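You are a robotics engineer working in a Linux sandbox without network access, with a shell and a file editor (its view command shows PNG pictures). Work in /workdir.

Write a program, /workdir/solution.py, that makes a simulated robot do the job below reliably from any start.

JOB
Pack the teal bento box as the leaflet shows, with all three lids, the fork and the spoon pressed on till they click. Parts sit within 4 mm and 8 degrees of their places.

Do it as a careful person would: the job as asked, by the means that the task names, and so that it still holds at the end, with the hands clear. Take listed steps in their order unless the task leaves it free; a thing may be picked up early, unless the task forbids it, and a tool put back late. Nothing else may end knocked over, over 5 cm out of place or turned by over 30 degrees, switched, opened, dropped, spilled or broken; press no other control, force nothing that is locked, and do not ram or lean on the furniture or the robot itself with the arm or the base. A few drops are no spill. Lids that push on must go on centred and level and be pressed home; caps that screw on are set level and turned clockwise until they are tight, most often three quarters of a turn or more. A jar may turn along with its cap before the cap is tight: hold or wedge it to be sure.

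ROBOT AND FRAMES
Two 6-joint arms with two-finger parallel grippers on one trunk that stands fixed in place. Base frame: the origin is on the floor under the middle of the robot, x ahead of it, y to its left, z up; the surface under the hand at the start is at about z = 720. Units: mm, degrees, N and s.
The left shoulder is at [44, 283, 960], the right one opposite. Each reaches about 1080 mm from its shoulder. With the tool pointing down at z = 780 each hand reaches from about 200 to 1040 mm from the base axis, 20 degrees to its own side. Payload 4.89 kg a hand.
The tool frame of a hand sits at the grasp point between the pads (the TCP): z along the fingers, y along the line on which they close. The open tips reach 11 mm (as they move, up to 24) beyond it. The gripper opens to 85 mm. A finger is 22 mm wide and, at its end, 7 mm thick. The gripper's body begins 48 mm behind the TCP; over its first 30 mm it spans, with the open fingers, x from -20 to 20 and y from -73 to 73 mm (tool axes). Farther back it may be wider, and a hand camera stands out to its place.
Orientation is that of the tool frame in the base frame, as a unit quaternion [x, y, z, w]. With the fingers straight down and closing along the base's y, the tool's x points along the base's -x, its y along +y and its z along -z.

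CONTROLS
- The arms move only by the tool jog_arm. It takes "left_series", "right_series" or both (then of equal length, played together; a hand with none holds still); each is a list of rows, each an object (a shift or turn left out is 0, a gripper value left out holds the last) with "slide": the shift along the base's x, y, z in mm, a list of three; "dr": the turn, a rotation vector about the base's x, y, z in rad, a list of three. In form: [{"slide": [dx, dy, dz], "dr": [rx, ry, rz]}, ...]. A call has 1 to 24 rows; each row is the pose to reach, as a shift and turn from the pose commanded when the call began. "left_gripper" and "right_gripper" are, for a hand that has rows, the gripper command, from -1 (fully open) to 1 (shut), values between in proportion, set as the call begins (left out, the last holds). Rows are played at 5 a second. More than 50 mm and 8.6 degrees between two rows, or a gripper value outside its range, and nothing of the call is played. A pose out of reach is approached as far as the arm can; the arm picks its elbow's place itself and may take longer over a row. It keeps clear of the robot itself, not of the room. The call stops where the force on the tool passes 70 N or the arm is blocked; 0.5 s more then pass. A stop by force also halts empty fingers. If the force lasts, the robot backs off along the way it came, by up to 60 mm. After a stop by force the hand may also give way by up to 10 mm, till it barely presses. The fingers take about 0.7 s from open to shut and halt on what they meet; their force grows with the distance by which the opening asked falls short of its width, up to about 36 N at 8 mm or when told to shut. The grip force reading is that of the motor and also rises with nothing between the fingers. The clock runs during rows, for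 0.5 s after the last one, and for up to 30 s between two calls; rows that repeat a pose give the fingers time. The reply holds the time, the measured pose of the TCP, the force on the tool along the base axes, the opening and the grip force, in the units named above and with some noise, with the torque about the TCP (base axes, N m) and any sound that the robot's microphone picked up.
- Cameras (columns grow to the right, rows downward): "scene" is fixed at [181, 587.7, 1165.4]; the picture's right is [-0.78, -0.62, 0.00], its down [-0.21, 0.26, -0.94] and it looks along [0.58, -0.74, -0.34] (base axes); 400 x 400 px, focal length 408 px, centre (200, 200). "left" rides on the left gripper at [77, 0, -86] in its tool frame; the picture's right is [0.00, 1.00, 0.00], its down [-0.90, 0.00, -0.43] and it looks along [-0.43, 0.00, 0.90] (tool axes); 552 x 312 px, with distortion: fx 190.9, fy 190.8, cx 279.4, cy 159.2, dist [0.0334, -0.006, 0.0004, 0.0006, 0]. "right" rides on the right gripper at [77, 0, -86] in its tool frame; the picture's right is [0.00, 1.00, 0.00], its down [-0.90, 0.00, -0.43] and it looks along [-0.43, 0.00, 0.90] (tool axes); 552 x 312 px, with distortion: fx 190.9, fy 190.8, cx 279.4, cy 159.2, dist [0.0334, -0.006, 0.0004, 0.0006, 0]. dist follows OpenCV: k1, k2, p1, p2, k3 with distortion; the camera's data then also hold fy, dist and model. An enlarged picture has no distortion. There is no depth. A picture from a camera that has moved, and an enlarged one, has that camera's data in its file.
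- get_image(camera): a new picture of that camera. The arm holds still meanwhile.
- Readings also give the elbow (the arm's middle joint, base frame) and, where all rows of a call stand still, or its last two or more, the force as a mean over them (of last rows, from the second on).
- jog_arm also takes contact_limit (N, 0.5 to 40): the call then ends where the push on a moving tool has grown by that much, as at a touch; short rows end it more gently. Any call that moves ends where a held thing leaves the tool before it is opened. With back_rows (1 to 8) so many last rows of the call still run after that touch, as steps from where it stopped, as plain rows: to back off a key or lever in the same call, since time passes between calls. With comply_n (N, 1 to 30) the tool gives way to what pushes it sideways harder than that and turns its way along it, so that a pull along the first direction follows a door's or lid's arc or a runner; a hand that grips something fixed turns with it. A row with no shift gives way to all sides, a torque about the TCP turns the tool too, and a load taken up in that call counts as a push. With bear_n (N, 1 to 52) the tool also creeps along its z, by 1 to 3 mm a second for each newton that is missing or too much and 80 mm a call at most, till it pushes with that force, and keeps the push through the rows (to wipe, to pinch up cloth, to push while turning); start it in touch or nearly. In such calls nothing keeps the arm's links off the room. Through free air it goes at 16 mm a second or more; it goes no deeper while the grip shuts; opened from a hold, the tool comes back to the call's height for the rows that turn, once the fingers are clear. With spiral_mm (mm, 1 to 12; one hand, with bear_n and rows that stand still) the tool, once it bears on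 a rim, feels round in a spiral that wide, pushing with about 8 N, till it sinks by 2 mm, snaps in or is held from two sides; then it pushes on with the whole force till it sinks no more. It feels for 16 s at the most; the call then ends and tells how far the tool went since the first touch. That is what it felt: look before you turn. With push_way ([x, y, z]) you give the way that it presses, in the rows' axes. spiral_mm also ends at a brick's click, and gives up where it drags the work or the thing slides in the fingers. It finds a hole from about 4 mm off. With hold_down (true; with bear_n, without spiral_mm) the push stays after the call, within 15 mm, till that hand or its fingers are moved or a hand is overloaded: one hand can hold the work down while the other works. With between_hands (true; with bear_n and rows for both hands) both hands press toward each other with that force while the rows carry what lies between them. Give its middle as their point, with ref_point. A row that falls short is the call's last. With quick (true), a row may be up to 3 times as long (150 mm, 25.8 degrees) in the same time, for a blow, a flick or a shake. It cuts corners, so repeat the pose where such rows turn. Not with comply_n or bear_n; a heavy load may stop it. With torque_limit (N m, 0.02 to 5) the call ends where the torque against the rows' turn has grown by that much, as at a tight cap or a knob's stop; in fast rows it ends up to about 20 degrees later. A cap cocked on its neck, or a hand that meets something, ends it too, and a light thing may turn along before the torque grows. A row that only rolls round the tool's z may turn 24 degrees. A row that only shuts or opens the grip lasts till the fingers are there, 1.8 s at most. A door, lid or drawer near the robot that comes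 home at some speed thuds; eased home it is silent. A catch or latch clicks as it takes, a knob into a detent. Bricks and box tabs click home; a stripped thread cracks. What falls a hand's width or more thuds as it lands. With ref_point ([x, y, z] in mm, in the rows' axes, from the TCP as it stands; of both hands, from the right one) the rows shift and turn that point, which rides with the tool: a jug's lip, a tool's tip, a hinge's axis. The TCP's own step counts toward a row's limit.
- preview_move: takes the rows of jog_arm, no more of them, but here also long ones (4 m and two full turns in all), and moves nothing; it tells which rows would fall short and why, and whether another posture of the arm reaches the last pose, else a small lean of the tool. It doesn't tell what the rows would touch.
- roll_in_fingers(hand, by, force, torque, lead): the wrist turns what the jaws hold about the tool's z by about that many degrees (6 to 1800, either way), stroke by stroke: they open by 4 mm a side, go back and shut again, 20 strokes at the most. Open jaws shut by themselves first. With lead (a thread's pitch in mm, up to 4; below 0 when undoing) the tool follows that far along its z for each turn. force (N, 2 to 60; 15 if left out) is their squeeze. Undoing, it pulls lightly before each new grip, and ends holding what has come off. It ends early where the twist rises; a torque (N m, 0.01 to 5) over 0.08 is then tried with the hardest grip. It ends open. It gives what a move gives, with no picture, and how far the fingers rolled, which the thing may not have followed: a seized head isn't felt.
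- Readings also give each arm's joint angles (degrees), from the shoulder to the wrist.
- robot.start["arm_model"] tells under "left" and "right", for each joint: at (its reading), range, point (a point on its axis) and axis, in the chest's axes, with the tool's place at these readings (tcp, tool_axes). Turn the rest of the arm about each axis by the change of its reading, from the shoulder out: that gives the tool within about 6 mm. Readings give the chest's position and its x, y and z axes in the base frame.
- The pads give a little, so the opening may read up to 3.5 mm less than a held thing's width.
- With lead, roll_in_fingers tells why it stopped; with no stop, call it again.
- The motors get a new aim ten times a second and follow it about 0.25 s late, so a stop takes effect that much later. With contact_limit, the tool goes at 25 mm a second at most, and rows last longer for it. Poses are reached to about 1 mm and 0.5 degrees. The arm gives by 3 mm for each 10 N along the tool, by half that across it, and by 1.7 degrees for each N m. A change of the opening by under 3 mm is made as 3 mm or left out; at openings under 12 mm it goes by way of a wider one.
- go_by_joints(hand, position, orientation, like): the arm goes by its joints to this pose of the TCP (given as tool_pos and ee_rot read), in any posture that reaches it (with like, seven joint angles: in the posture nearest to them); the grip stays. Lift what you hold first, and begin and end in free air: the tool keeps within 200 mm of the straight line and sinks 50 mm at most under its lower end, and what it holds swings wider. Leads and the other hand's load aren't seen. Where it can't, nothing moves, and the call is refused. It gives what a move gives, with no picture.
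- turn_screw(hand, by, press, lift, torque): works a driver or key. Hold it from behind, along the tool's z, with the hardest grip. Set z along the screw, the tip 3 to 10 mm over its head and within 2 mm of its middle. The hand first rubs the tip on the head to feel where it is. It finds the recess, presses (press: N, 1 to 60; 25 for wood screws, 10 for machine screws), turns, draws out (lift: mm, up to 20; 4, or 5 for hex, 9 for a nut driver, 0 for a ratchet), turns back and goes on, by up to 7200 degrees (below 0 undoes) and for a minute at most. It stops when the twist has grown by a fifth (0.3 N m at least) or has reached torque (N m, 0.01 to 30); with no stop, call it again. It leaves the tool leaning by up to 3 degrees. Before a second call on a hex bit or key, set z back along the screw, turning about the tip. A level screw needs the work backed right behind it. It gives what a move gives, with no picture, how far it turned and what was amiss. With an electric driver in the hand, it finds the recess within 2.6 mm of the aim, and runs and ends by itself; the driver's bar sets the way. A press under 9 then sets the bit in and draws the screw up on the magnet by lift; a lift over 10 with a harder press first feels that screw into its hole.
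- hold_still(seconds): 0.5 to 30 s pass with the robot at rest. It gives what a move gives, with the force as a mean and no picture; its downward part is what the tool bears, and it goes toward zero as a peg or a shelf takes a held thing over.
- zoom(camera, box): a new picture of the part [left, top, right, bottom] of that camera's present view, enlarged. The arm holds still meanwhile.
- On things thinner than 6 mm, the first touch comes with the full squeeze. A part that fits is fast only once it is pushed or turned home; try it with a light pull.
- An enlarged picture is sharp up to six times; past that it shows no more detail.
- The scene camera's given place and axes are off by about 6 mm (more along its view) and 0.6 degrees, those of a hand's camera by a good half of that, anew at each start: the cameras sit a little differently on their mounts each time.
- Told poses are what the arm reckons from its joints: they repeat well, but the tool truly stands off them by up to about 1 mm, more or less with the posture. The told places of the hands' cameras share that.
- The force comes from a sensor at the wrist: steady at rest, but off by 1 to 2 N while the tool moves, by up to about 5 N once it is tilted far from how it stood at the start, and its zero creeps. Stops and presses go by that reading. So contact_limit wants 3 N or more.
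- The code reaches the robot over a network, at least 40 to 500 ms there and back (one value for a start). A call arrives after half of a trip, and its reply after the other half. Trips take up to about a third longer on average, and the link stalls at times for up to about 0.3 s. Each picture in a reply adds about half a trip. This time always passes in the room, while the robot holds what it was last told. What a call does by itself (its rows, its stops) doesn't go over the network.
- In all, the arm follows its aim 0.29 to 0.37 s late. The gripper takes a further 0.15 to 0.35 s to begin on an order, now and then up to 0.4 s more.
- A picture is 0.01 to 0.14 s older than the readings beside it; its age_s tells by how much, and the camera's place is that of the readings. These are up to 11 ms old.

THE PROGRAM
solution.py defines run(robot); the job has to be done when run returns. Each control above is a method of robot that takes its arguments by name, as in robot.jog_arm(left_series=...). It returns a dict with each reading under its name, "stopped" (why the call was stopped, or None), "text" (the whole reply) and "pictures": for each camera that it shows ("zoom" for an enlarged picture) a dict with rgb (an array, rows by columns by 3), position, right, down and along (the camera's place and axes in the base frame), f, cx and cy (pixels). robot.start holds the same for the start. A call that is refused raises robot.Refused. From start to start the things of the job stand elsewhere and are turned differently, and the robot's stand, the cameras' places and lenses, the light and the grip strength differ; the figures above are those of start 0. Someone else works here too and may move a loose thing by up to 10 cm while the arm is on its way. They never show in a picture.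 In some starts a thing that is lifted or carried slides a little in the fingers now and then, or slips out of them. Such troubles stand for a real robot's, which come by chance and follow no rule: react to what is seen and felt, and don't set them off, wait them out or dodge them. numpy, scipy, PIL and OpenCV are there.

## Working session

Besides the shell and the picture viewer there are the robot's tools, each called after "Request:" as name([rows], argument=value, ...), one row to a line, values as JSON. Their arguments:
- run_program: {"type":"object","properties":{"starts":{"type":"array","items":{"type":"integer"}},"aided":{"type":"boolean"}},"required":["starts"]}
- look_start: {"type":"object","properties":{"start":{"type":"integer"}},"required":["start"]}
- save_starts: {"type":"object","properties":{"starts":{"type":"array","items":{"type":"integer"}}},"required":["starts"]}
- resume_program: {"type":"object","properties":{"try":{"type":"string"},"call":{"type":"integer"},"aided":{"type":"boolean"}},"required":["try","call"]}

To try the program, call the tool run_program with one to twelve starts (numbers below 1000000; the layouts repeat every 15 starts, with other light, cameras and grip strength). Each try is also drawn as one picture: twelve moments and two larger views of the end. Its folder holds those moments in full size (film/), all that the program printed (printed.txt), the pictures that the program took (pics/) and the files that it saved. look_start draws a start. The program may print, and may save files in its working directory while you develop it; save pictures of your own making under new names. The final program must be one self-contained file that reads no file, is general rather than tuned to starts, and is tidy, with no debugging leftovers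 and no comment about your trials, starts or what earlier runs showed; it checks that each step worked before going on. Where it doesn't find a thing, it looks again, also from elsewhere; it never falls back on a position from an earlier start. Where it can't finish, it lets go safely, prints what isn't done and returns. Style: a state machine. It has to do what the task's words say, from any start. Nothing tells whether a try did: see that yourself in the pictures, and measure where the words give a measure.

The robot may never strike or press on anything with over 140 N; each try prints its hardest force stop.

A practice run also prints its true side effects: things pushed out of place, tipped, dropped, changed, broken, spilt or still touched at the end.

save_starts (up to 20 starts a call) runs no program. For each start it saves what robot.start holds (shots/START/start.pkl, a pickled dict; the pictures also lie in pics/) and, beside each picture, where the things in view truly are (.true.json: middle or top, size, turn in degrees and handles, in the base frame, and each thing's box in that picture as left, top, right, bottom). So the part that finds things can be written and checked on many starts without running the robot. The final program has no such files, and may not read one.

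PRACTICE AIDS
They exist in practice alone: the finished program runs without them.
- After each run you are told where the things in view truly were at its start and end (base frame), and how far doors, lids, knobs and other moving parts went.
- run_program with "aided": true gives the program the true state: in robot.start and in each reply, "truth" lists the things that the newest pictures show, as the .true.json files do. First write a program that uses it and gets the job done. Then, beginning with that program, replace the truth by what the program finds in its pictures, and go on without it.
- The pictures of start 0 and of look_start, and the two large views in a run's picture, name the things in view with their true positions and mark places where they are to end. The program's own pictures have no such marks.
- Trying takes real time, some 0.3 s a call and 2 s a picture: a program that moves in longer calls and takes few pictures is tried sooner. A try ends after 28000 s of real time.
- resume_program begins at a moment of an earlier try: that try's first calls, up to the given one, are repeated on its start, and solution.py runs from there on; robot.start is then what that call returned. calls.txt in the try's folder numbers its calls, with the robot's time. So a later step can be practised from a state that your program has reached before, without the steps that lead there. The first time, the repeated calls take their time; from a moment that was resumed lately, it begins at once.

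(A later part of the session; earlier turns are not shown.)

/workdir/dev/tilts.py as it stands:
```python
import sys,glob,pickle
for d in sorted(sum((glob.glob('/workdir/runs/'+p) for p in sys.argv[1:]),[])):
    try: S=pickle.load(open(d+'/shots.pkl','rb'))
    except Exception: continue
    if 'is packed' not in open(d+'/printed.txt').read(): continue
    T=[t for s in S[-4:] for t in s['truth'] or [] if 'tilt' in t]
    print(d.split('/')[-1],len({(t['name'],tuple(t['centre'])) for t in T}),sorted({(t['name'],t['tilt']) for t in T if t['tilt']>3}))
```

```bash
cd /workdir; cat src/a_head.py src/b_robot.py
```

```text
"""Packs the teal bento box as its leaflet shows.

The program is a state machine (class Packer). Parts are found by colour and measured by fitting
their outlines in the hand cameras' pictures. Lengths are in mm, angles in degrees.
"""
import math
import re
from copy import copy
from dataclasses import dataclass, replace
from functools import cache
from itertools import islice, product

import cv2
import numpy as np
from scipy.spatial import ConvexHull
from scipy.spatial.distance import cdist
from scipy.spatial.transform import Rotation

# ---------------------------------------------------------------------------------------------
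# Poses: 4 x 4 matrices
# ---------------------------------------------------------------------------------------------

UP = np.array([0.0, 0.0, 1.0])


def unit(vectors):
    return vectors / (np.linalg.norm(vectors, axis=-1, keepdims=True) + 1e-12)


def pose_of(position=(0, 0, 0), rotation=np.eye(3)):
    pose = np.eye(4)
    pose[:3, :3], pose[:3, 3] = rotation, position
    return pose


def shift(x=0.0, y=0.0, z=0.0):
    return pose_of((x, y, z))


def spin(vector):
    """The rotation matrix of a rotation vector in radians."""
    return cv2.Rodrigues(np.array(vector, float))[0]


def turn(axis, degrees):
    return pose_of(rotation=spin(np.eye(3)["xyz".index(axis)] * math.radians(degrees)))


def inverse(pose):
    return pose_of(-pose[:3, :3].T @ pose[:3, 3], pose[:3, :3].T)


def apply(pose, points):
    return np.asarray(points, float) @ pose[:3, :3].T + pose[:3, 3]


def nudged(pose, step):
    """The pose shifted by step[:3] and turned about its own origin by step[3:] (radians)."""
    return pose_of(pose[:3, 3] + step[:3], spin(step[3:6]) @ pose[:3, :3])


def turn_between(start, end):
    return Rotation.from_matrix(end[:3, :3] @ start[:3, :3].T).as_rotvec()


def rows_between(start, end, count):
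    step = np.concatenate([end[:3, 3] - start[:3, 3], turn_between(start, end)])
    return [nudged(start, step * number / count) for number in range(1, count + 1)]


def angle_between(a, b):
    return math.degrees(math.acos(np.clip(unit(a) @ unit(b), -1, 1)))


def distance(a, b):
    return float(np.linalg.norm(a[:3, 3] - b[:3, 3]))


def heading(pose):
    return math.degrees(math.atan2(pose[1, 0], pose[0, 0]))


def lean(pose):
    return angle_between(pose[:3, 2], UP)


def tilt_of(tools):
    """How far tool poses point off straight down."""
    return np.degrees(np.arccos(np.clip(-tools[..., 2, 2], -1, 1)))


def frame_along(position, axis):
    """A pose whose z lies along the axis, reached from upright by the shortest turn."""
    return pose_of(position, spin(unit(np.cross(UP, axis)) * math.radians(angle_between(UP, axis))))


def circle(radius, z, count=48):
    angles = np.linspace(0, 2 * math.pi, count, endpoint=False)
    return np.column_stack([radius * np.cos(angles), radius * np.sin(angles), np.full(count, float(z))])


def turned_body(*profile):
    return np.vstack([circle(radius, z) for radius, z in profile])


def block(xs, ys, zs):
    return np.array([(x, y, z) for x in xs for y in ys for z in zs], float)


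def shell(xs, ys, zs, step):
    """Points all over the surface of a block."""
    ticks = [np.linspace(low, high, math.ceil(abs(high - low) / step) + 1) for low, high in (xs, ys, zs)]
    faces = [block(xs, *ticks[1:]), block(ticks[0], ys, ticks[2]), block(*ticks[:2], zs)]
    return np.unique(np.vstack(faces), axis=0)


def rectangle(xs, ys, z):
    return block(xs, ys, (z,))[[0, 1, 3, 2]]


def skin(bodies, count):
    """About so many points, strewn evenly over the surfaces of convex bodies."""
    corners = np.vstack([body[ConvexHull(body).simplices] for body in bodies])
    areas = np.linalg.norm(np.cross(corners[:, 1] - corners[:, 0], corners[:, 2] - corners[:, 0]), axis=1)
    faces = np.searchsorted(np.cumsum(areas), (np.arange(count) + 0.5) / count * areas.sum())
    return np.einsum("ij,ijk->ik", np.random.default_rng(0).dirichlet((0.5, 0.5, 0.5), count), corners[faces])


def rounded_block(xs, ys, zs, radius):
    """Points on the surface of a block with rounded edges."""
    ways = block((-1, 0, 1), (-1, 0, 1), (-1, 0, 1))
    ways = unit(ways[ways.any(axis=1)])
    core = block(*[(low + radius, high - radius) for low, high in (xs, ys, zs)])
    return (core[:, None] + radius * ways).reshape(-1, 3)


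# ---------------------------------------------------------------------------------------------
# The robot's build
# ---------------------------------------------------------------------------------------------

SHOULDER = np.array([60.0, 420.0, 960.0])
ARM_LENGTH, WRIST_OFFSET, WRIST_LINK, TOOL_LENGTH = 817.0, 134.0, 100.0, 241.7
ROLL_LIMIT = 166.0
LEAST_OPEN, FULLY_OPEN = 14.0, 85.0
DOWN = turn("y", 180)
CAMERA = shift(77, 0, -86) @ turn("z", 90) @ turn("x", -25.5)


def wrist_of(side, positions, axes):
    """The wrist's middle, its link's direction, its sideways direction and the reach to spare."""
    shoulder = SHOULDER * (1, side, 1)
    wrist = positions - TOOL_LENGTH * axes
    x, y, _ = np.moveaxis(wrist - shoulder, -1, 0)
    swing = np.arctan2(y, x) + side * np.arcsin(np.minimum(WRIST_OFFSET / np.hypot(x, y), 1))
    across = side * np.stack([-np.sin(swing), np.cos(swing), 0 * swing], axis=-1)
    link = side * unit(np.cross(axes, across))
    span = np.linalg.norm(wrist - WRIST_LINK * link + WRIST_OFFSET * across - shoulder, axis=-1)
    return wrist, link, across, ARM_LENGTH - span


def spare_reach(side, poses):
    return wrist_of(side, poses[..., :3, 3], poses[..., :3, 2])[3]


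def roll_of(side, poses):
    """The angle of the last joint."""
    link = wrist_of(side, poses[..., :3, 3], poses[..., :3, 2])[1]
    back = -poses[..., :3, 0]
    return np.degrees(np.arctan2(np.sum(back * np.cross(link, poses[..., :3, 2]), -1), np.sum(back * link, -1)))


def with_roll(side, position, axis, roll):
    link = wrist_of(side, position, axis)[1]
    x = -link * math.cos(math.radians(roll)) - np.cross(link, axis) * math.sin(math.radians(roll))
    return pose_of(position, np.column_stack([x, np.cross(axis, x), axis]))


def straight_path(side, start, end, step=40.0):
    """Rows along a straight line; the last joint turns the way that its range allows."""
    rolls = roll_of(side, start), roll_of(side, end)
    length = distance(start, end)
    angle = angle_between(start[:3, 2], end[:3, 2]) + abs(rolls[1] - rolls[0]) + length / 8
    count = max(1, math.ceil(length / step), math.ceil(angle / 8))
    rows = []
    for share in np.arange(1, count + 1) / count:
        mixed = start + share * (end - start)
        rows.append(with_roll(side, mixed[:3, 3], unit(mixed[:3, 2]), rolls[0] + share * (rolls[1] - rolls[0])))
    return rows


def jaw_opening(width):
    """The nearest opening that the jaws set exactly."""
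    return min(max(width, LEAST_OPEN), FULLY_OPEN) if width else 0.0


def tip_of(width):
    """How far the fingertips reach beyond the TCP at this opening."""
    return 23.8 - 53.5 * (1 - math.sqrt(1 - ((width / 2 - 5) / 57.15) ** 2))


def pad_face(width):
    """The outline (x, z) of a pad, as it is seen."""
    arc = np.linspace(0, math.pi / 2, 5)
    corner = np.column_stack([6.4 + 4.6 * np.cos(arc), tip_of(width) - 4.6 + 4.6 * np.sin(arc)])
    half = np.vstack([[11, tip_of(width) - 37.5], corner])
    return np.vstack([half, half[::-1] * (-1, 1)])


def finger_bodies(width):
    """The two pads, then their backings, then the knuckles."""
    tip, inner = tip_of(width), width / 2 + 0.2
    pad = np.array([(x, y, z) for x, z in pad_face(width) for y in (inner, inner + 6.7)])
    backing = block((-7.5, 7.5), (inner + 6.7, inner + 13), (tip - 45, tip - 6.5))
    knuckle = block((-19, 19), (inner, inner + 32), (tip - 65, tip - 40))
    return [body * (1, side, 1) for body in (pad, backing, knuckle) for side in (1, -1)]


@cache
def gripper_balls(width):
    """Balls (x, y, z, radius) that make up the gripper and its camera, in the tool frame.

    They also fill a narrow gap between the pads, where a wall would be pinched along with a thin part.
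    """
    tip, inner = tip_of(width), width / 2 + 0.2
    layers = (inner, inner + 3.3, inner + 6.7)
    pad = np.vstack([block((-11, 11), layers, np.linspace(tip - 37, tip, 10)), block(np.linspace(-8, 8, 6), layers, (tip,))])
    backing = np.vstack([block((-7.5, 7.5), (inner + 13,), np.arange(tip - 42, tip - 7, 4)),
                         block(np.linspace(-7.5, 7.5, 6), (inner + 10, inner + 13), (tip - 6.5,))])
    knuckle = np.vstack([block(np.linspace(-14, 14, 5), (inner + 7.5,), (tip - 44.5, tip - 54)),
                         block((-8, 0, 8), (inner + 17,), (tip - 48,)), block((-9, 0, 9), (inner + 26.5,), (tip - 50, tip - 59))])
    groups = [(np.vstack([pad, backing]) * (1, side, 1), 0) for side in (1, -1)]
    groups += [(knuckle * (1, side, 1), 5.6) for side in (1, -1)]
    if 0 < width <= LEAST_OPEN:
        groups.append((block((-11, 11), np.linspace(-inner, inner, 7), (tip,)), 0))
    linkage = shell((-11, 11), (-52 - width / 8.5, 52 + width / 8.5), (-72, -58), 16)
    groups += [(linkage, 11), (shell((-49, -40), (-16, 16), (-117, -95), 16), 11),
               (shell((70, 90), (-14, 14), (-112, -95), 15), 12), (block((0,), (0,), range(-220, -120, 19)), 44)]
    return np.vstack([np.insert(points, 3, radius, axis=1) for points, radius in groups])


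def robot_balls(side, poses, width):
    """The balls of the gripper and the wrist in the base frame, for each of many tool poses."""
    balls = np.repeat(gripper_balls(round(width, 1))[None], len(poses), axis=0)
    balls[..., :3] = balls[..., :3] @ np.swapaxes(poses[:, :3, :3], 1, 2) + poses[:, None, :3, 3]
    wrist, link, across, _ = wrist_of(side, poses[:, :3, 3], poses[:, :3, 2])
    joints = [wrist + 20 * link] + [wrist - WRIST_LINK * link + out * across for out in (0, 70, 140)]
    return np.concatenate([balls, np.insert(np.stack(joints, axis=1), 3, 58, axis=2)], axis=1)
```

Request:
run_program(starts=[202,223,238,239,242,255,256,257,258,259,260,261], aided=true)

```text
start 202: the program ran to its end; ended at 2696 s after 1204 calls; force stops 0; side effects: none; picture: runs/032_start202/film.png
truly, at the start (base frame, mm): green box divider middle [917.0, 265.0, 747.0], turned -90.0 degrees; green box divider middle [917.0, 230.0, 747.0], turned -90.0 degrees; tofu spread pot middle [1007.0, 170.0, 743.0], turned 73.0 degrees; pepper spread pot middle [977.0, 65.0, 743.0], turned -90.0 degrees; green broccoli cup middle [877.0, 168.0, 747.0], turned 50.0 degrees; yellow carrot cup middle [899.0, 31.0, 747.0], turned -143.0 degrees; pinwheel wrap middle [746.0, 223.0, 742.0], turned -94.0 degrees; red food pick middle [698.0, 55.0, 735.0], turned 62.0 degrees; pinwheel wrap middle [786.0, 41.0, 742.0], turned -46.0 degrees; red food pick middle [692.0, -20.0, 735.0], turned -103.0 degrees; blue ice pack middle [740.0, -266.0, 738.0], turned -111.0 degrees; purple pot lid middle [782.0, 142.0, 734.0], turned -65.0 degrees; purple pot lid middle [681.0, -81.0, 731.0], turned 1.0 degrees; green bento lid middle [929.0, -410.0, 746.0], turned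 -90.0 degrees; orange lunch fork middle [797.0, -406.0, 741.0], turned -90.0 degrees; pink lunch spoon middle [737.0, -406.0, 741.0], turned -90.0 degrees
truly, at the end (base frame, mm): green box divider middle [898.0, -94.0, 751.0], turned -90.0 degrees; green box divider middle [897.0, -167.0, 751.0], turned -90.0 degrees; tofu spread pot middle [862.0, -205.0, 747.0], turned 21.0 degrees; pepper spread pot middle [935.0, -206.0, 747.0], turned -161.0 degrees; green broccoli cup middle [860.0, -131.0, 751.0], turned 54.0 degrees; yellow carrot cup middle [935.0, -131.0, 751.0], turned -137.0 degrees; pinwheel wrap middle [933.0, -56.0, 746.0], turned -83.0 degrees; red food pick middle [859.0, -56.0, 755.0], turned -16.0 degrees; pinwheel wrap middle [859.0, -56.0, 746.0], turned 13.0 degrees; red food pick middle [933.0, -55.0, 755.0], turned 16.0 degrees; blue ice pack middle [946.0, -129.0, 790.0], turned -89.0 degrees; purple pot lid middle [862.0, -205.0, 760.0], turned -180.0 degrees; purple pot lid middle [935.0, -206.0, 760.0], turned -177.0 degrees; green bento lid middle [897.0, -130.0, 788.0], turned -90.0 degrees; orange lunch fork middle [884.0, -149.0, 791.0], turned -88.0 degrees; pink lunch spoon middle [737.0, -406.0, 741.0], turned -90.0 degrees
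Trouble: injected: the held thing left the tool
Trouble: the fingers did not get hold of the divider
Trouble: injected: the held thing left the tool
Trouble: injected: the held thing left the tool
Trouble: injected: the held thing left the tool
Trouble: injected: the held thing left the tool
Trouble: injected: the held thing left the tool
Trouble: injected: the held thing left the tool
Not done: fork, spoon

start 223: the program ran to its end; ended at 2568 s after 1205 calls; force stops 0; side effects: none; picture: runs/032_start223/film.png
truly, at the start (base frame, mm): green box divider middle [817.0, 265.0, 747.0], turned -90.0 degrees; green box divider middle [817.0, 230.0, 747.0], turned -90.0 degrees; tofu spread pot middle [931.0, 179.0, 740.0], turned -85.0 degrees; pepper spread pot middle [909.0, 61.0, 743.0], turned -84.0 degrees; green broccoli cup middle [797.0, 160.0, 747.0], turned -90.0 degrees; yellow carrot cup middle [619.0, 29.0, 747.0], turned -144.0 degrees; pinwheel wrap middle [723.0, 190.0, 742.0], turned -79.0 degrees; red food pick middle [821.0, 55.0, 735.0], turned -38.0 degrees; pinwheel wrap middle [703.0, 252.0, 742.0], turned 103.0 degrees; red food pick middle [584.0, 178.0, 726.0], turned -1.0 degrees; blue ice pack middle [636.0, -212.0, 738.0], turned -46.0 degrees; purple pot lid middle [645.0, 175.0, 734.0], turned 107.0 degrees; purple pot lid middle [717.0, 43.0, 734.0], turned 162.0 degrees; green bento lid middle [822.0, -467.0, 746.0], turned 83.0 degrees; orange lunch fork middle [697.0, -406.0, 741.0], turned -90.0 degrees; pink lunch spoon middle [637.0, -406.0, 741.0], turned -90.0 degrees
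truly, at the end (base frame, mm): green box divider middle [798.0, -167.0, 751.0], turned -90.0 degrees; green box divider middle [797.0, -92.0, 751.0], turned -90.0 degrees; tofu spread pot middle [761.0, -205.0, 747.0], turned -175.0 degrees; pepper spread pot middle [836.0, -205.0, 747.0], turned -146.0 degrees; green broccoli cup middle [761.0, -130.0, 751.0], turned -55.0 degrees; yellow carrot cup middle [835.0, -130.0, 751.0], turned -174.0 degrees; pinwheel wrap middle [834.0, -56.0, 746.0], turned -83.0 degrees; red food pick middle [834.0, -56.0, 755.0], turned -108.0 degrees; pinwheel wrap middle [760.0, -55.0, 746.0], turned 109.0 degrees; red food pick middle [759.0, -54.0, 755.0], turned -47.0 degrees; blue ice pack middle [846.0, -130.0, 791.0], turned 90.0 degrees; purple pot lid middle [761.0, -205.0, 760.0], turned 44.0 degrees; purple pot lid middle [836.0, -205.0, 760.0], turned -127.0 degrees; green bento lid middle [797.0, -130.0, 789.0], turned -90.0 degrees; orange lunch fork middle [765.0, -131.0, 791.0], turned -90.0 degrees; pink lunch spoon middle [637.0, -406.0, 741.0], turned -93.0 degrees
Trouble: injected: the held thing left the tool
Trouble: stopped in row 4 (left hand): the held thing left the tool; the commanded pose is now the measured one
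Trouble: injected: the held thing left the tool
Trouble: injected: the held thing left the tool
Trouble: injected: the held thing left the tool
Trouble: injected: the held thing left the tool
Trouble: stopped in row 5 (right hand): the held thing left the tool; the commanded pose is now the measured one
Trouble: injected: the held thing left the tool
Trouble: the wrap is no longer in the hand
Trouble: the wrap is no longer in the hand
Trouble: injected: the held thing left the tool
Trouble: injected: the held thing left the tool
Trouble: stopped in row 21 (right hand): the held thing left the tool; the commanded pose is now the measured one
Trouble: injected: the held thing left the tool
Not done: spoon

start 238: the program ran to its end; ended at 2933 s after 1206 calls; force stops 0; side effects: none; picture: runs/032_start238/film.png
truly, at the start (base frame, mm): green box divider middle [817.0, 265.0, 747.0], turned -90.0 degrees; green box divider middle [817.0, 230.0, 747.0], turned -90.0 degrees; tofu spread pot middle [931.0, 179.0, 740.0], turned -85.0 degrees; pepper spread pot middle [909.0, 61.0, 743.0], turned -84.0 degrees; green broccoli cup middle [797.0, 160.0, 747.0], turned -90.0 degrees; yellow carrot cup middle [619.0, 29.0, 747.0], turned -144.0 degrees; pinwheel wrap middle [723.0, 190.0, 742.0], turned -79.0 degrees; red food pick middle [821.0, 55.0, 735.0], turned -38.0 degrees; pinwheel wrap middle [703.0, 252.0, 742.0], turned 103.0 degrees; red food pick middle [584.0, 178.0, 726.0], turned -1.0 degrees; blue ice pack middle [636.0, -212.0, 738.0], turned -46.0 degrees; purple pot lid middle [645.0, 175.0, 734.0], turned 107.0 degrees; purple pot lid middle [717.0, 43.0, 734.0], turned 162.0 degrees; green bento lid middle [822.0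, -467.0, 746.0], turned 83.0 degrees; orange lunch fork middle [697.0, -406.0, 741.0], turned -90.0 degrees; pink lunch spoon middle [637.0, -406.0, 741.0], turned -90.0 degrees
truly, at the end (base frame, mm): green box divider middle [797.0, -94.0, 751.0], turned 91.0 degrees; green box divider middle [800.0, -168.0, 751.0], turned -89.0 degrees; tofu spread pot middle [764.0, -206.0, 747.0], turned -66.0 degrees; pepper spread pot middle [838.0, -205.0, 747.0], turned -142.0 degrees; green broccoli cup middle [761.0, -131.0, 751.0], turned -173.0 degrees; yellow carrot cup middle [836.0, -130.0, 751.0], turned -122.0 degrees; pinwheel wrap middle [761.0, -55.0, 746.0], turned -97.0 degrees; red food pick middle [833.0, -54.0, 755.0], turned 109.0 degrees; pinwheel wrap middle [833.0, -54.0, 746.0], turned 57.0 degrees; red food pick middle [761.0, -55.0, 755.0], turned 144.0 degrees; blue ice pack middle [846.0, -129.0, 791.0], turned 90.0 degrees; purple pot lid middle [838.0, -205.0, 760.0], turned 126.0 degrees; purple pot lid middle [764.0, -206.0, 760.0], turned 30.0 degrees; green bento lid middle [798.0, -130.0, 789.0], turned -89.0 degrees; orange lunch fork middle [747.0, -399.0, 733.0], turned -69.0 degrees; pink lunch spoon middle [637.0, -406.0, 741.0], turned -90.0 degrees
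Trouble: injected: the held thing left the tool
Trouble: injected: the held thing left the tool
Trouble: stopped in row 3 (left hand): the held thing left the tool; the commanded pose is now the measured one
Trouble: the fingers did not get hold of the divider
Trouble: the fingers did not get hold of the divider
Trouble: the fingers did not get hold of the divider
Trouble: injected: the held thing left the tool
Trouble: injected: the held thing left the tool
Trouble: injected: the held thing left the tool
Trouble: injected: the held thing left the tool
Trouble: injected: the held thing left the tool
Trouble: injected: the held thing left the tool
Trouble: injected: the held thing left the tool
Trouble: injected: the held thing left the tool
Trouble: injected: the held thing left the tool
Not done: fork, spoon

start 239: the program ran to its end; ended at 1106 s after 489 calls; force stops 0; side effects: none; picture: runs/032_start239/film.png
truly, at the start (base frame, mm): green box divider middle [817.0, 415.0, 747.0], turned -90.0 degrees; green box divider middle [817.0, 380.0, 747.0], turned -90.0 degrees; tofu spread pot middle [939.0, 293.0, 739.0], turned -23.0 degrees; pepper spread pot middle [877.0, 215.0, 743.0], turned -90.0 degrees; green broccoli cup middle [797.0, 310.0, 747.0], turned -90.0 degrees; yellow carrot cup middle [797.0, 215.0, 747.0], turned -90.0 degrees; pinwheel wrap middle [717.0, 310.0, 742.0], turned -90.0 degrees; pinwheel wrap middle [704.0, 224.0, 742.0], turned -30.0 degrees; red food pick middle [565.0, 86.0, 726.0], turned -169.0 degrees; blue ice pack middle [604.0, -73.0, 738.0], turned -44.0 degrees; purple pot lid middle [650.0, 343.0, 734.0], turned -103.0 degrees; purple pot lid middle [615.0, 207.0, 734.0], turned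 37.0 degrees; green bento lid middle [829.0, -260.0, 746.0], turned -90.0 degrees; orange lunch fork middle [697.0, -256.0, 741.0], turned -90.0 degrees; pink lunch spoon middle [637.0, -256.0, 741.0], turned -90.0 degrees; white prep board middle [757.0, 20.0, 736.0], turned -90.0 degrees
truly, at the end (base frame, mm): green box divider middle [797.0, -17.0, 751.0], turned -90.0 degrees; green box divider middle [797.0, 57.0, 751.0], turned 90.0 degrees; tofu spread pot middle [972.0, 291.0, 734.0], turned 30.0 degrees; pepper spread pot middle [834.0, -55.0, 747.0], turned -131.0 degrees; green broccoli cup middle [797.0, 309.0, 747.0], turned -90.0 degrees; yellow carrot cup middle [797.0, 215.0, 747.0], turned -90.0 degrees; pinwheel wrap middle [717.0, 310.0, 742.0], turned -90.0 degrees; red food pick middle [907.0, 40.0, 735.0], turned 165.0 degrees; pinwheel wrap middle [704.0, 224.0, 742.0], turned -30.0 degrees; red food pick middle [565.0, 86.0, 726.0], turned -169.0 degrees; blue ice pack middle [604.0, -73.0, 738.0], turned -44.0 degrees; purple pot lid middle [650.0, 343.0, 734.0], turned -103.0 degrees; purple pot lid middle [615.0, 207.0, 734.0], turned 37.0 degrees; green bento lid middle [829.0, -260.0, 746.0], turned -90.0 degrees; orange lunch fork middle [697.0, -256.0, 741.0], turned -90.0 degrees; pink lunch spoon middle [637.0, -256.0, 741.0], turned -90.0 degrees
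Trouble: injected: the held thing left the tool
Trouble: injected: the held thing left the tool
Trouble: injected: the held thing left the tool
Not done: tofu pot, pepper pot's lid, tofu pot's lid, carrot cup, broccoli cup, back wrap, front wrap, back wrap's pick, front wrap's pick, big lid, ice pack, fork, spoon

start 242: the program ran to its end; ended at 2223 s after 1078 calls; force stops 0; side effects: none; picture: runs/032_start242/film.png
truly, at the start (base frame, mm): green box divider middle [817.0, 365.0, 747.0], turned -90.0 degrees; green box divider middle [817.0, 330.0, 747.0], turned -90.0 degrees; tofu spread pot middle [714.0, 245.0, 743.0], turned -101.0 degrees; pepper spread pot middle [909.0, 161.0, 743.0], turned -14.0 degrees; green broccoli cup middle [835.0, 238.0, 747.0], turned -147.0 degrees; yellow carrot cup middle [797.0, 165.0, 747.0], turned -90.0 degrees; pinwheel wrap middle [611.0, 295.0, 742.0], turned -12.0 degrees; red food pick middle [706.0, 318.0, 735.0], turned 95.0 degrees; pinwheel wrap middle [706.0, 128.0, 742.0], turned -155.0 degrees; red food pick middle [778.0, -164.0, 735.0], turned 107.0 degrees; blue ice pack middle [607.0, -122.0, 738.0], turned 71.0 degrees; purple pot lid middle [914.0, 252.0, 734.0], turned 177.0 degrees; purple pot lid middle [609.0, 108.0, 734.0], turned 92.0 degrees; green bento lid middle [848.0, -373.0, 746.0], turned 95.0 degrees; orange lunch fork middle [697.0, -306.0, 741.0], turned -90.0 degrees; pink lunch spoon middle [637.0, -306.0, 741.0], turned -90.0 degrees
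truly, at the end (base frame, mm): green box divider middle [800.0, 7.0, 751.0], turned -89.0 degrees; green box divider middle [800.0, -66.0, 751.0], turned -89.0 degrees; tofu spread pot middle [764.0, -104.0, 747.0], turned -147.0 degrees; pepper spread pot middle [838.0, -103.0, 747.0], turned -63.0 degrees; green broccoli cup middle [763.0, -30.0, 751.0], turned -161.0 degrees; yellow carrot cup middle [837.0, -29.0, 751.0], turned 113.0 degrees; pinwheel wrap middle [837.0, 45.0, 746.0], turned -58.0 degrees; red food pick middle [836.0, 45.0, 755.0], turned -73.0 degrees; pinwheel wrap middle [762.0, 45.0, 746.0], turned -153.0 degrees; blue ice pack middle [850.0, -29.0, 791.0], turned 90.0 degrees; purple pot lid middle [764.0, -104.0, 760.0], turned -172.0 degrees; purple pot lid middle [838.0, -103.0, 760.0], turned -31.0 degrees; green bento lid middle [800.0, -30.0, 789.0], turned -89.0 degrees; orange lunch fork middle [768.0, -31.0, 791.0], turned -89.0 degrees; pink lunch spoon middle [736.0, -32.0, 791.0], turned -89.0 degrees; black sign middle [618.0, -615.0, 762.0], turned -90.0 degrees
Trouble: injected: the held thing left the tool
Trouble: the divider did not enter its seat
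Trouble: injected: the held thing left the tool
Trouble: injected: the held thing left the tool
Trouble: injected: the held thing left the tool
Trouble: injected: the held thing left the tool
Trouble: injected: the held thing left the tool
Trouble: injected: the held thing left the tool
Trouble: injected: the held thing left the tool
Trouble: injected: the held thing left the tool
Trouble: injected: the held thing left the tool
The box is packed.

start 255: the program ran to its end; ended at 1920 s after 938 calls; force stops 0; side effects: none; picture: runs/032_start255/film.png
truly, at the start (base frame, mm): green box divider middle [817.0, 215.0, 747.0], turned -90.0 degrees; green box divider middle [817.0, 180.0, 747.0], turned -90.0 degrees; tofu spread pot middle [937.0, 151.0, 739.0], turned 167.0 degrees; pepper spread pot middle [895.0, 61.0, 743.0], turned -179.0 degrees; green broccoli cup middle [699.0, 211.0, 747.0], turned -168.0 degrees; yellow carrot cup middle [817.0, -12.0, 747.0], turned -21.0 degrees; pinwheel wrap middle [652.0, 137.0, 742.0], turned 86.0 degrees; red food pick middle [606.0, -187.0, 735.0], turned 97.0 degrees; pinwheel wrap middle [631.0, 55.0, 742.0], turned 63.0 degrees; red food pick middle [699.0, 17.0, 735.0], turned 34.0 degrees; blue ice pack middle [664.0, -265.0, 738.0], turned -104.0 degrees; purple pot lid middle [795.0, 101.0, 734.0], turned -39.0 degrees; purple pot lid middle [622.0, -41.0, 734.0], turned -10.0 degrees; green bento lid middle [825.0, -448.0, 746.0], turned 83.0 degrees; orange lunch fork middle [697.0, -456.0, 741.0], turned -90.0 degrees; pink lunch spoon middle [637.0, -456.0, 741.0], turned -90.0 degrees
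truly, at the end (base frame, mm): green box divider middle [799.0, -143.0, 751.0], turned 90.0 degrees; green box divider middle [798.0, -217.0, 751.0], turned -90.0 degrees; tofu spread pot middle [762.0, -255.0, 747.0], turned 154.0 degrees; green broccoli cup middle [762.0, -181.0, 751.0], turned 136.0 degrees; yellow carrot cup middle [835.0, -180.0, 751.0], turned 17.0 degrees; pinwheel wrap middle [834.0, -105.0, 746.0], turned 3.0 degrees; red food pick middle [761.0, -105.0, 755.0], turned 73.0 degrees; pinwheel wrap middle [762.0, -105.0, 746.0], turned 69.0 degrees; red food pick middle [834.0, -105.0, 755.0], turned -74.0 degrees; blue ice pack middle [847.0, -180.0, 791.0], turned -90.0 degrees; purple pot lid middle [762.0, -255.0, 760.0], turned -139.0 degrees; purple pot lid middle [837.0, -255.0, 760.0], turned -16.0 degrees; green bento lid middle [799.0, -180.0, 789.0], turned -90.0 degrees; orange lunch fork middle [767.0, -180.0, 791.0], turned -91.0 degrees; pink lunch spoon middle [735.0, -181.0, 791.0], turned -90.0 degrees; red pusher middle [692.0, 390.0, 763.0], turned -90.0 degrees
Trouble: injected: the held thing left the tool
Trouble: injected: the held thing left the tool
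Trouble: injected: the held thing left the tool
Trouble: injected: the held thing left the tool
Trouble: injected: the held thing left the tool
Trouble: injected: the held thing left the tool
Trouble: injected: the held thing left the tool
Trouble: injected: the held thing left the tool
The box is packed.

start 256: the program ran to its end; ended at 2129 s after 1067 calls; force stops 0; side effects: none; picture: runs/032_start256/film.png
truly, at the start (base frame, mm): green box divider middle [867.0, 265.0, 747.0], turned -90.0 degrees; green box divider middle [867.0, 230.0, 747.0], turned -90.0 degrees; tofu spread pot middle [986.0, 177.0, 739.0], turned 94.0 degrees; pepper spread pot middle [936.0, 46.0, 743.0], turned 36.0 degrees; green broccoli cup middle [863.0, 158.0, 747.0], turned -81.0 degrees; yellow carrot cup middle [664.0, 218.0, 747.0], turned -14.0 degrees; pinwheel wrap middle [652.0, -99.0, 742.0], turned 2.0 degrees; red food pick middle [769.0, 103.0, 735.0], turned 91.0 degrees; pinwheel wrap middle [822.0, 83.0, 742.0], turned 77.0 degrees; red food pick middle [835.0, 37.0, 735.0], turned -84.0 degrees; blue ice pack middle [674.0, -224.0, 738.0], turned 32.0 degrees; purple pot lid middle [744.0, 191.0, 734.0], turned 78.0 degrees; purple pot lid middle [650.0, 43.0, 734.0], turned 167.0 degrees; green bento lid middle [901.0, -454.0, 746.0], turned -88.0 degrees; orange lunch fork middle [747.0, -406.0, 741.0], turned -90.0 degrees; pink lunch spoon middle [687.0, -406.0, 741.0], turned -90.0 degrees
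truly, at the end (base frame, mm): green box divider middle [848.0, -92.0, 751.0], turned -90.0 degrees; green box divider middle [848.0, -166.0, 751.0], turned -90.0 degrees; tofu spread pot middle [813.0, -205.0, 747.0], turned 152.0 degrees; pepper spread pot middle [886.0, -204.0, 747.0], turned -42.0 degrees; green broccoli cup middle [810.0, -130.0, 751.0], turned -121.0 degrees; yellow carrot cup middle [886.0, -129.0, 751.0], turned -77.0 degrees; pinwheel wrap middle [885.0, -54.0, 746.0], turned 135.0 degrees; red food pick middle [885.0, -54.0, 755.0], turned 75.0 degrees; pinwheel wrap middle [810.0, -55.0, 746.0], turned -179.0 degrees; red food pick middle [810.0, -55.0, 755.0], turned -43.0 degrees; blue ice pack middle [898.0, -129.0, 791.0], turned 91.0 degrees; purple pot lid middle [813.0, -205.0, 760.0], turned -135.0 degrees; purple pot lid middle [886.0, -204.0, 760.0], turned -142.0 degrees; green bento lid middle [849.0, -130.0, 789.0], turned -90.0 degrees; orange lunch fork middle [817.0, -131.0, 791.0], turned -89.0 degrees; pink lunch spoon middle [785.0, -131.0, 791.0], turned -89.0 degrees
Trouble: injected: the held thing left the tool
Trouble: injected: the held thing left the tool
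Trouble: injected: the held thing left the tool
Trouble: the fingers did not get hold of the tofu pot
Trouble: injected: the held thing left the tool
Trouble: injected: the held thing left the tool
Trouble: injected: the held thing left the tool
Trouble: stopped in row 13 (right hand): the held thing left the tool; the commanded pose is now the measured one
Trouble: injected: the held thing left the tool
Trouble: injected: the held thing left the tool
The box is packed.

start 257: the program ran to its end; ended at 2506 s after 1202 calls; force stops 0; side effects: none; picture: runs/032_start257/film.png
truly, at the start (base frame, mm): green box divider middle [817.0, 365.0, 747.0], turned -90.0 degrees; green box divider middle [817.0, 330.0, 747.0], turned -90.0 degrees; tofu spread pot middle [714.0, 245.0, 743.0], turned -101.0 degrees; pepper spread pot middle [909.0, 161.0, 743.0], turned -14.0 degrees; green broccoli cup middle [835.0, 238.0, 747.0], turned -147.0 degrees; yellow carrot cup middle [797.0, 165.0, 747.0], turned -90.0 degrees; pinwheel wrap middle [611.0, 295.0, 742.0], turned -12.0 degrees; red food pick middle [706.0, 318.0, 735.0], turned 95.0 degrees; pinwheel wrap middle [706.0, 128.0, 742.0], turned -155.0 degrees; red food pick middle [778.0, -164.0, 735.0], turned 107.0 degrees; blue ice pack middle [607.0, -122.0, 738.0], turned 71.0 degrees; purple pot lid middle [914.0, 252.0, 734.0], turned 177.0 degrees; purple pot lid middle [609.0, 108.0, 734.0], turned 92.0 degrees; green bento lid middle [848.0, -373.0, 746.0], turned 95.0 degrees; orange lunch fork middle [697.0, -306.0, 741.0], turned -90.0 degrees; pink lunch spoon middle [637.0, -306.0, 741.0], turned -90.0 degrees
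truly, at the end (base frame, mm): green box divider middle [798.0, -67.0, 751.0], turned -90.0 degrees; green box divider middle [797.0, 7.0, 751.0], turned 90.0 degrees; tofu spread pot middle [761.0, -105.0, 747.0], turned 85.0 degrees; pepper spread pot middle [835.0, -105.0, 747.0], turned -98.0 degrees; green broccoli cup middle [760.0, -29.0, 751.0], turned -142.0 degrees; yellow carrot cup middle [834.0, -30.0, 751.0], turned -133.0 degrees; pinwheel wrap middle [834.0, 46.0, 746.0], turned -59.0 degrees; red food pick middle [833.0, 46.0, 755.0], turned 108.0 degrees; pinwheel wrap middle [650.0, 124.0, 742.0], turned -101.0 degrees; red food pick middle [739.0, 31.0, 739.0], turned 99.0 degrees; blue ice pack middle [607.0, -122.0, 738.0], turned 71.0 degrees; purple pot lid middle [835.0, -105.0, 760.0], turned 177.0 degrees; purple pot lid middle [761.0, -105.0, 760.0], turned 105.0 degrees; green bento lid middle [848.0, -373.0, 746.0], turned 95.0 degrees; orange lunch fork middle [697.0, -306.0, 741.0], turned -90.0 degrees; pink lunch spoon middle [637.0, -306.0, 741.0], turned -90.0 degrees
Trouble: injected: the held thing left the tool
Trouble: the fingers did not get hold of the divider
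Trouble: injected: the held thing left the tool
Trouble: injected: the held thing left the tool
Trouble: injected: the held thing left the tool
Trouble: injected: the held thing left the tool
Trouble: injected: the held thing left the tool
Trouble: injected: the held thing left the tool
Trouble: stopped in row 11 (left hand): the held thing left the tool; the commanded pose is now the measured one
Trouble: injected: the held thing left the tool
Trouble: injected: the held thing left the tool
Not done: front wrap, front wrap's pick, big lid, ice pack, fork, spoon

start 258: the program ran to its end; ended at 1825 s after 869 calls; force stops 0; side effects: none; picture: runs/032_start258/film.png
truly, at the start (base frame, mm): green box divider middle [817.0, 315.0, 747.0], turned -90.0 degrees; green box divider middle [817.0, 280.0, 747.0], turned -90.0 degrees; tofu spread pot middle [935.0, 203.0, 739.0], turned 64.0 degrees; pepper spread pot middle [877.0, 115.0, 743.0], turned -90.0 degrees; green broccoli cup middle [790.0, 229.0, 747.0], turned -61.0 degrees; yellow carrot cup middle [653.0, 279.0, 747.0], turned 172.0 degrees; pinwheel wrap middle [708.0, 134.0, 742.0], turned 92.0 degrees; red food pick middle [817.0, 121.0, 735.0], turned -127.0 degrees; pinwheel wrap middle [581.0, 254.0, 739.0], turned 21.0 degrees; red food pick middle [790.0, 61.0, 735.0], turned 173.0 degrees; blue ice pack middle [614.0, -195.0, 738.0], turned 57.0 degrees; purple pot lid middle [586.0, -45.0, 732.0], turned -91.0 degrees; purple pot lid middle [616.0, 93.0, 734.0], turned -103.0 degrees; green bento lid middle [829.0, -360.0, 746.0], turned -90.0 degrees; orange lunch fork middle [697.0, -356.0, 741.0], turned -90.0 degrees; pink lunch spoon middle [637.0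, -356.0, 741.0], turned -90.0 degrees
truly, at the end (base frame, mm): green box divider middle [799.0, -117.0, 751.0], turned -90.0 degrees; green box divider middle [799.0, -43.0, 751.0], turned 90.0 degrees; tofu spread pot middle [762.0, -154.0, 747.0], turned 44.0 degrees; green broccoli cup middle [761.0, -79.0, 751.0], turned 2.0 degrees; yellow carrot cup middle [835.0, -80.0, 751.0], turned -176.0 degrees; pinwheel wrap middle [760.0, -5.0, 746.0], turned 105.0 degrees; pinwheel wrap middle [834.0, -5.0, 746.0], turned -35.0 degrees; red food pick middle [835.0, -5.0, 755.0], turned 76.0 degrees; blue ice pack middle [847.0, -80.0, 791.0], turned -90.0 degrees; purple pot lid middle [762.0, -154.0, 760.0], turned -110.0 degrees; purple pot lid middle [836.0, -155.0, 760.0], turned 39.0 degrees; green bento lid middle [798.0, -79.0, 789.0], turned -90.0 degrees; orange lunch fork middle [766.0, -80.0, 791.0], turned -90.0 degrees; pink lunch spoon middle [734.0, -81.0, 791.0], turned -90.0 degrees; red pusher middle [692.0, 490.0, 763.0], turned -90.0 degrees; black sign middle [618.0, -665.0, 762.0], turned -90.0 degrees
Trouble: injected: the held thing left the tool
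Trouble: stopped in row 5 (left hand): the held thing left the tool; the commanded pose is now the measured one
Trouble: injected: the held thing left the tool
Trouble: injected: the held thing left the tool
Trouble: injected: the held thing left the tool
Trouble: injected: the held thing left the tool
Trouble: injected: the held thing left the tool
Trouble: injected: the held thing left the tool
Trouble: injected: the held thing left the tool
Trouble: injected: the held thing left the tool
The box is packed.

start 259: the program ran to its end; ended at 2417 s after 1012 calls; force stops 0; side effects: none; picture: runs/032_start259/film.png
truly, at the start (base frame, mm): green box divider middle [867.0, 365.0, 747.0], turned -90.0 degrees; green box divider middle [867.0, 330.0, 747.0], turned -90.0 degrees; tofu spread pot middle [741.0, 289.0, 743.0], turned -5.0 degrees; pepper spread pot middle [944.0, 221.0, 743.0], turned 32.0 degrees; green broccoli cup middle [860.0, 250.0, 747.0], turned 16.0 degrees; yellow carrot cup middle [847.0, 165.0, 747.0], turned -90.0 degrees; pinwheel wrap middle [652.0, 268.0, 742.0], turned -55.0 degrees; red food pick middle [729.0, 54.0, 735.0], turned 175.0 degrees; pinwheel wrap middle [777.0, 141.0, 742.0], turned -127.0 degrees; red food pick middle [647.0, -156.0, 735.0], turned -92.0 degrees; blue ice pack middle [627.0, -31.0, 735.0], turned -95.0 degrees; purple pot lid middle [731.0, 365.0, 734.0], turned -25.0 degrees; purple pot lid middle [663.0, 113.0, 734.0], turned 123.0 degrees; green bento lid middle [879.0, -310.0, 746.0], turned -90.0 degrees; orange lunch fork middle [747.0, -306.0, 741.0], turned -90.0 degrees; pink lunch spoon middle [687.0, -306.0, 741.0], turned -90.0 degrees
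truly, at the end (base frame, mm): green box divider middle [843.0, 9.0, 751.0], turned -88.0 degrees; green box divider middle [845.0, -65.0, 751.0], turned -88.0 degrees; tofu spread pot middle [810.0, -103.0, 747.0], turned -43.0 degrees; pepper spread pot middle [884.0, -102.0, 747.0], turned 39.0 degrees; green broccoli cup middle [806.0, -28.0, 751.0], turned 69.0 degrees; yellow carrot cup middle [880.0, -26.0, 751.0], turned 145.0 degrees; pinwheel wrap middle [804.0, 46.0, 746.0], turned 162.0 degrees; red food pick middle [804.0, 46.0, 755.0], turned 107.0 degrees; pinwheel wrap middle [879.0, 49.0, 746.0], turned 175.0 degrees; red food pick middle [879.0, 48.0, 755.0], turned -44.0 degrees; blue ice pack middle [892.0, -27.0, 791.0], turned -89.0 degrees; purple pot lid middle [810.0, -103.0, 760.0], turned -139.0 degrees; purple pot lid middle [884.0, -102.0, 760.0], turned -166.0 degrees; green bento lid middle [843.0, -27.0, 789.0], turned -88.0 degrees; orange lunch fork middle [811.0, -29.0, 791.0], turned -88.0 degrees; pink lunch spoon middle [779.0, -31.0, 791.0], turned -88.0 degrees
Trouble: injected: the held thing left the tool
Trouble: injected: the held thing left the tool
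Trouble: injected: the held thing left the tool
Trouble: injected: the held thing left the tool
Trouble: injected: the held thing left the tool
Trouble: injected: the held thing left the tool
Trouble: injected: the held thing left the tool
Trouble: injected: the held thing left the tool
Trouble: injected: the held thing left the tool
Trouble: injected: the held thing left the tool
The box is packed.

start 260: the program ran to its end; ended at 1428 s after 672 calls; force stops 0; side effects: none; picture: runs/032_start260/film.png
truly, at the start (base frame, mm): green box divider middle [917.0, 315.0, 747.0], turned -90.0 degrees; green box divider middle [917.0, 280.0, 747.0], turned -90.0 degrees; tofu spread pot middle [1016.0, 196.0, 743.0], turned 151.0 degrees; pepper spread pot middle [977.0, 115.0, 743.0], turned -90.0 degrees; green broccoli cup middle [923.0, 202.0, 747.0], turned 116.0 degrees; yellow carrot cup middle [862.0, 88.0, 747.0], turned -123.0 degrees; pinwheel wrap middle [725.0, 266.0, 742.0], turned -12.0 degrees; red food pick middle [808.0, 98.0, 735.0], turned -87.0 degrees; pinwheel wrap middle [697.0, -41.0, 742.0], turned 25.0 degrees; red food pick middle [781.0, -110.0, 735.0], turned -2.0 degrees; blue ice pack middle [716.0, -160.0, 738.0], turned 173.0 degrees; purple pot lid middle [801.0, 224.0, 734.0], turned 3.0 degrees; purple pot lid middle [759.0, 40.0, 734.0], turned 151.0 degrees; green bento lid middle [929.0, -360.0, 746.0], turned -90.0 degrees; orange lunch fork middle [797.0, -356.0, 741.0], turned -90.0 degrees; pink lunch spoon middle [737.0, -356.0, 741.0], turned -90.0 degrees
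truly, at the end (base frame, mm): green box divider middle [898.0, -116.0, 751.0], turned -90.0 degrees; green box divider middle [898.0, -43.0, 751.0], turned -90.0 degrees; tofu spread pot middle [862.0, -155.0, 747.0], turned 134.0 degrees; pepper spread pot middle [936.0, -155.0, 747.0], turned -83.0 degrees; green broccoli cup middle [861.0, -80.0, 751.0], turned 64.0 degrees; yellow carrot cup middle [935.0, -80.0, 751.0], turned -120.0 degrees; pinwheel wrap middle [861.0, -5.0, 746.0], turned -58.0 degrees; red food pick middle [934.0, -5.0, 755.0], turned 175.0 degrees; pinwheel wrap middle [934.0, -5.0, 746.0], turned 73.0 degrees; red food pick middle [860.0, -5.0, 755.0], turned 75.0 degrees; blue ice pack middle [947.0, -80.0, 791.0], turned 90.0 degrees; purple pot lid middle [936.0, -155.0, 760.0], turned -99.0 degrees; purple pot lid middle [862.0, -155.0, 760.0], turned -7.0 degrees; green bento lid middle [898.0, -80.0, 789.0], turned -90.0 degrees; orange lunch fork middle [866.0, -81.0, 791.0], turned -90.0 degrees; pink lunch spoon middle [834.0, -82.0, 791.0], turned -90.0 degrees
Trouble: injected: the held thing left the tool
Trouble: injected: the held thing left the tool
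Trouble: injected: the held thing left the tool
Trouble: injected: the held thing left the tool
The box is packed.

start 261: the program ran to its end; ended at 1848 s after 887 calls; force stops 0; side effects: bento pick0 on the floor; picture: runs/032_start261/film.png
truly, at the start (base frame, mm): green box divider middle [917.0, 215.0, 747.0], turned -90.0 degrees; green box divider middle [917.0, 180.0, 747.0], turned -90.0 degrees; tofu spread pot middle [675.0, 141.0, 739.0], turned -138.0 degrees; pepper spread pot middle [817.0, -4.0, 743.0], turned 139.0 degrees; green broccoli cup middle [882.0, 75.0, 747.0], turned -76.0 degrees; yellow carrot cup middle [763.0, 193.0, 747.0], turned 20.0 degrees; pinwheel wrap middle [893.0, -12.0, 742.0], turned -22.0 degrees; red food pick middle [919.0, -321.0, 735.0], turned 115.0 degrees; pinwheel wrap middle [702.0, -138.0, 742.0], turned -95.0 degrees; red food pick middle [753.0, 102.0, 735.0], turned 10.0 degrees; blue ice pack middle [746.0, -270.0, 738.0], turned -54.0 degrees; purple pot lid middle [998.0, 39.0, 734.0], turned 92.0 degrees; purple pot lid middle [678.0, -23.0, 731.0], turned -84.0 degrees; green bento lid middle [924.0, -518.0, 746.0], turned -99.0 degrees; orange lunch fork middle [797.0, -456.0, 741.0], turned -90.0 degrees; pink lunch spoon middle [737.0, -456.0, 741.0], turned -90.0 degrees
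truly, at the end (base frame, mm): green box divider middle [897.0, -143.0, 751.0], turned -90.0 degrees; green box divider middle [898.0, -217.0, 751.0], turned -90.0 degrees; tofu spread pot middle [862.0, -254.0, 747.0], turned -121.0 degrees; pepper spread pot middle [936.0, -255.0, 747.0], turned 163.0 degrees; green broccoli cup middle [860.0, -181.0, 751.0], turned 22.0 degrees; yellow carrot cup middle [934.0, -179.0, 751.0], turned 25.0 degrees; pinwheel wrap middle [860.0, -106.0, 746.0], turned 11.0 degrees; pinwheel wrap middle [933.0, -106.0, 746.0], turned -42.0 degrees; red food pick middle [933.0, -106.0, 755.0], turned 111.0 degrees; blue ice pack middle [746.0, -270.0, 738.0], turned -54.0 degrees; purple pot lid middle [862.0, -254.0, 760.0], turned -12.0 degrees; purple pot lid middle [936.0, -255.0, 760.0], turned 44.0 degrees; green bento lid middle [924.0, -518.0, 746.0], turned -99.0 degrees; orange lunch fork middle [797.0, -456.0, 741.0], turned -90.0 degrees; pink lunch spoon middle [737.0, -456.0, 741.0], turned -90.0 degrees; white prep board middle [857.0, -180.0, 736.0], turned -90.0 degrees
Trouble: injected: the held thing left the tool
Trouble: injected: the held thing left the tool
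Trouble: the fingers did not get hold of the pot lid
Trouble: injected: the held thing left the tool
Trouble: injected: the held thing left the tool
Trouble: injected: the held thing left the tool
Trouble: injected: the held thing left the tool
Trouble: the fingers did not get hold of the pick
Not done: front wrap's pick, big lid, ice pack, fork, spoon
```

```bash
cd /workdir; python dev/tilts.py '032_*' 2>&1 | tail -30; echo; grep -nE "=====|!!|INJECT|PUSH|SLIDE|examined" runs/032_start239/log.txt | cut -c1-170 | tail -42
```

```text
032_start242 16 []
032_start255 16 []
032_start256 16 []
032_start258 16 [('blue ice pack', 180), ('green box divider', 180)]
032_start259 16 []
032_start260 16 []

9:  47 ===== right divider try 1 L cost 2.6   w 3 room 12.9 tilt 1 0 [818.5 381.4 747.1]
16:  55   INJECT divider f 0.02 [817.3 380.5 776.5] box [ 19.8 360.1  47.6]
17:  56   !! Blocked('injected: the held thing left the tool')
27:  85   examined divider judge [816.9 380.9 746.9] lean 0 TRUE green box divider [817.0, 381.0, 747.0] 0 -90.0
32:  93 ===== right divider try 3 L cost 2.7   w 3 room 12.7 tilt 1 0 [817.4 415.4 747.2]
50: 114 ===== left divider try 1 L cost 2.5   w 3 room 14.0 tilt 0 0 [816.9 380.9 746.9]
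57: 122   INJECT divider f 0.20 [816.3 380.5 807.2] box [ 18.8 360.1  78.3]
58: 123   !! Blocked('injected: the held thing left the tool')
69: 155   examined divider judge [816.5 348.4 730.4] lean 90 TRUE green box divider [816.0, 348.0, 730.0] 90 88.0
75: 163 ===== left divider try 3 L cost 16.3  PASS w3 w 36 room 4.3 tilt 8 46 [816.5 348.4 730.4]
98: 193 ===== pepper pot try 1 L cost 5.4   w 47 room 14.0 tilt 8 8 [877.9 215.9 742.9]
116: 211 ===== tofu pot try 1 L cost 11.6   w 47 room 4.8 tilt 23 24 [940.5 293.4 737.2]
125: 244   examined tofu pot judge [1006.4  299.7  734.1] lean 0 TRUE tofu spread pot [1006.0, 299.0, 734.0] 0 -15.0
129: 244   PUSH tofu pot L cost 2.0 way [-60.8  16.3   0. ] from [1006.4  299.7  734.1] tilt 39
139: 260   examined tofu pot judge [960.8 291.7 734.1] lean 0 TRUE tofu spread pot [961.0, 291.0, 734.0] 0 7.0
146: 268   PUSH tofu pot L cost 10.9 way [-14.   0.   0.] from [960.8 291.7 734.1] tilt 34
155: 283   examined tofu pot judge [957.6 291.8 734.1] lean 0 TRUE tofu spread pot [957.0, 291.0, 734.0] 0 8.0
162: 291   PUSH tofu pot L cost 2.5 way [-27.    7.3   0. ] from [957.6 291.8 734.1] tilt 39
171: 306   examined tofu pot judge [943.6 289.5 734.1] lean 0 TRUE tofu spread pot [943.0, 289.0, 734.0] 0 9.0
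178: 314   PUSH tofu pot L cost 1.5 way [-27.    7.3   0. ] from [943.6 289.5 734.1] tilt 39
187: 330   examined tofu pot judge [943.7 290.4 734.1] lean 0 TRUE tofu spread pot [943.0, 290.0, 734.0] 0 10.0
200: 367   examined tofu pot judge [943.8 290.3 734.1] lean 0 TRUE tofu spread pot [943.0, 290.0, 734.0] 0 10.0
203: 367 ===== tofu pot try 9 L cost 17.9   w 47 room 1.1 tilt 16 16 [943.8 290.3 734.1]
210: 372   INJECT tofu pot f 0.01 [943.5 290.2 768.6] box [146.1 269.8  39.7]
211: 373   !! Blocked('injected: the held thing left the tool')
219: 404   examined tofu pot judge [972.7 291.5 734.1] lean 0 TRUE tofu spread pot [972.0, 291.0, 734.0] 0 30.0
233: 442   examined tofu pot judge [972.7 291.5 734.1] lean 0 TRUE tofu spread pot [972.0, 291.0, 734.0] 0 30.0
242: 470   examined tofu pot judge [972.8 291.6 734.1] lean 0 TRUE tofu spread pot [972.0, 291.0, 734.0] 0 30.0
```

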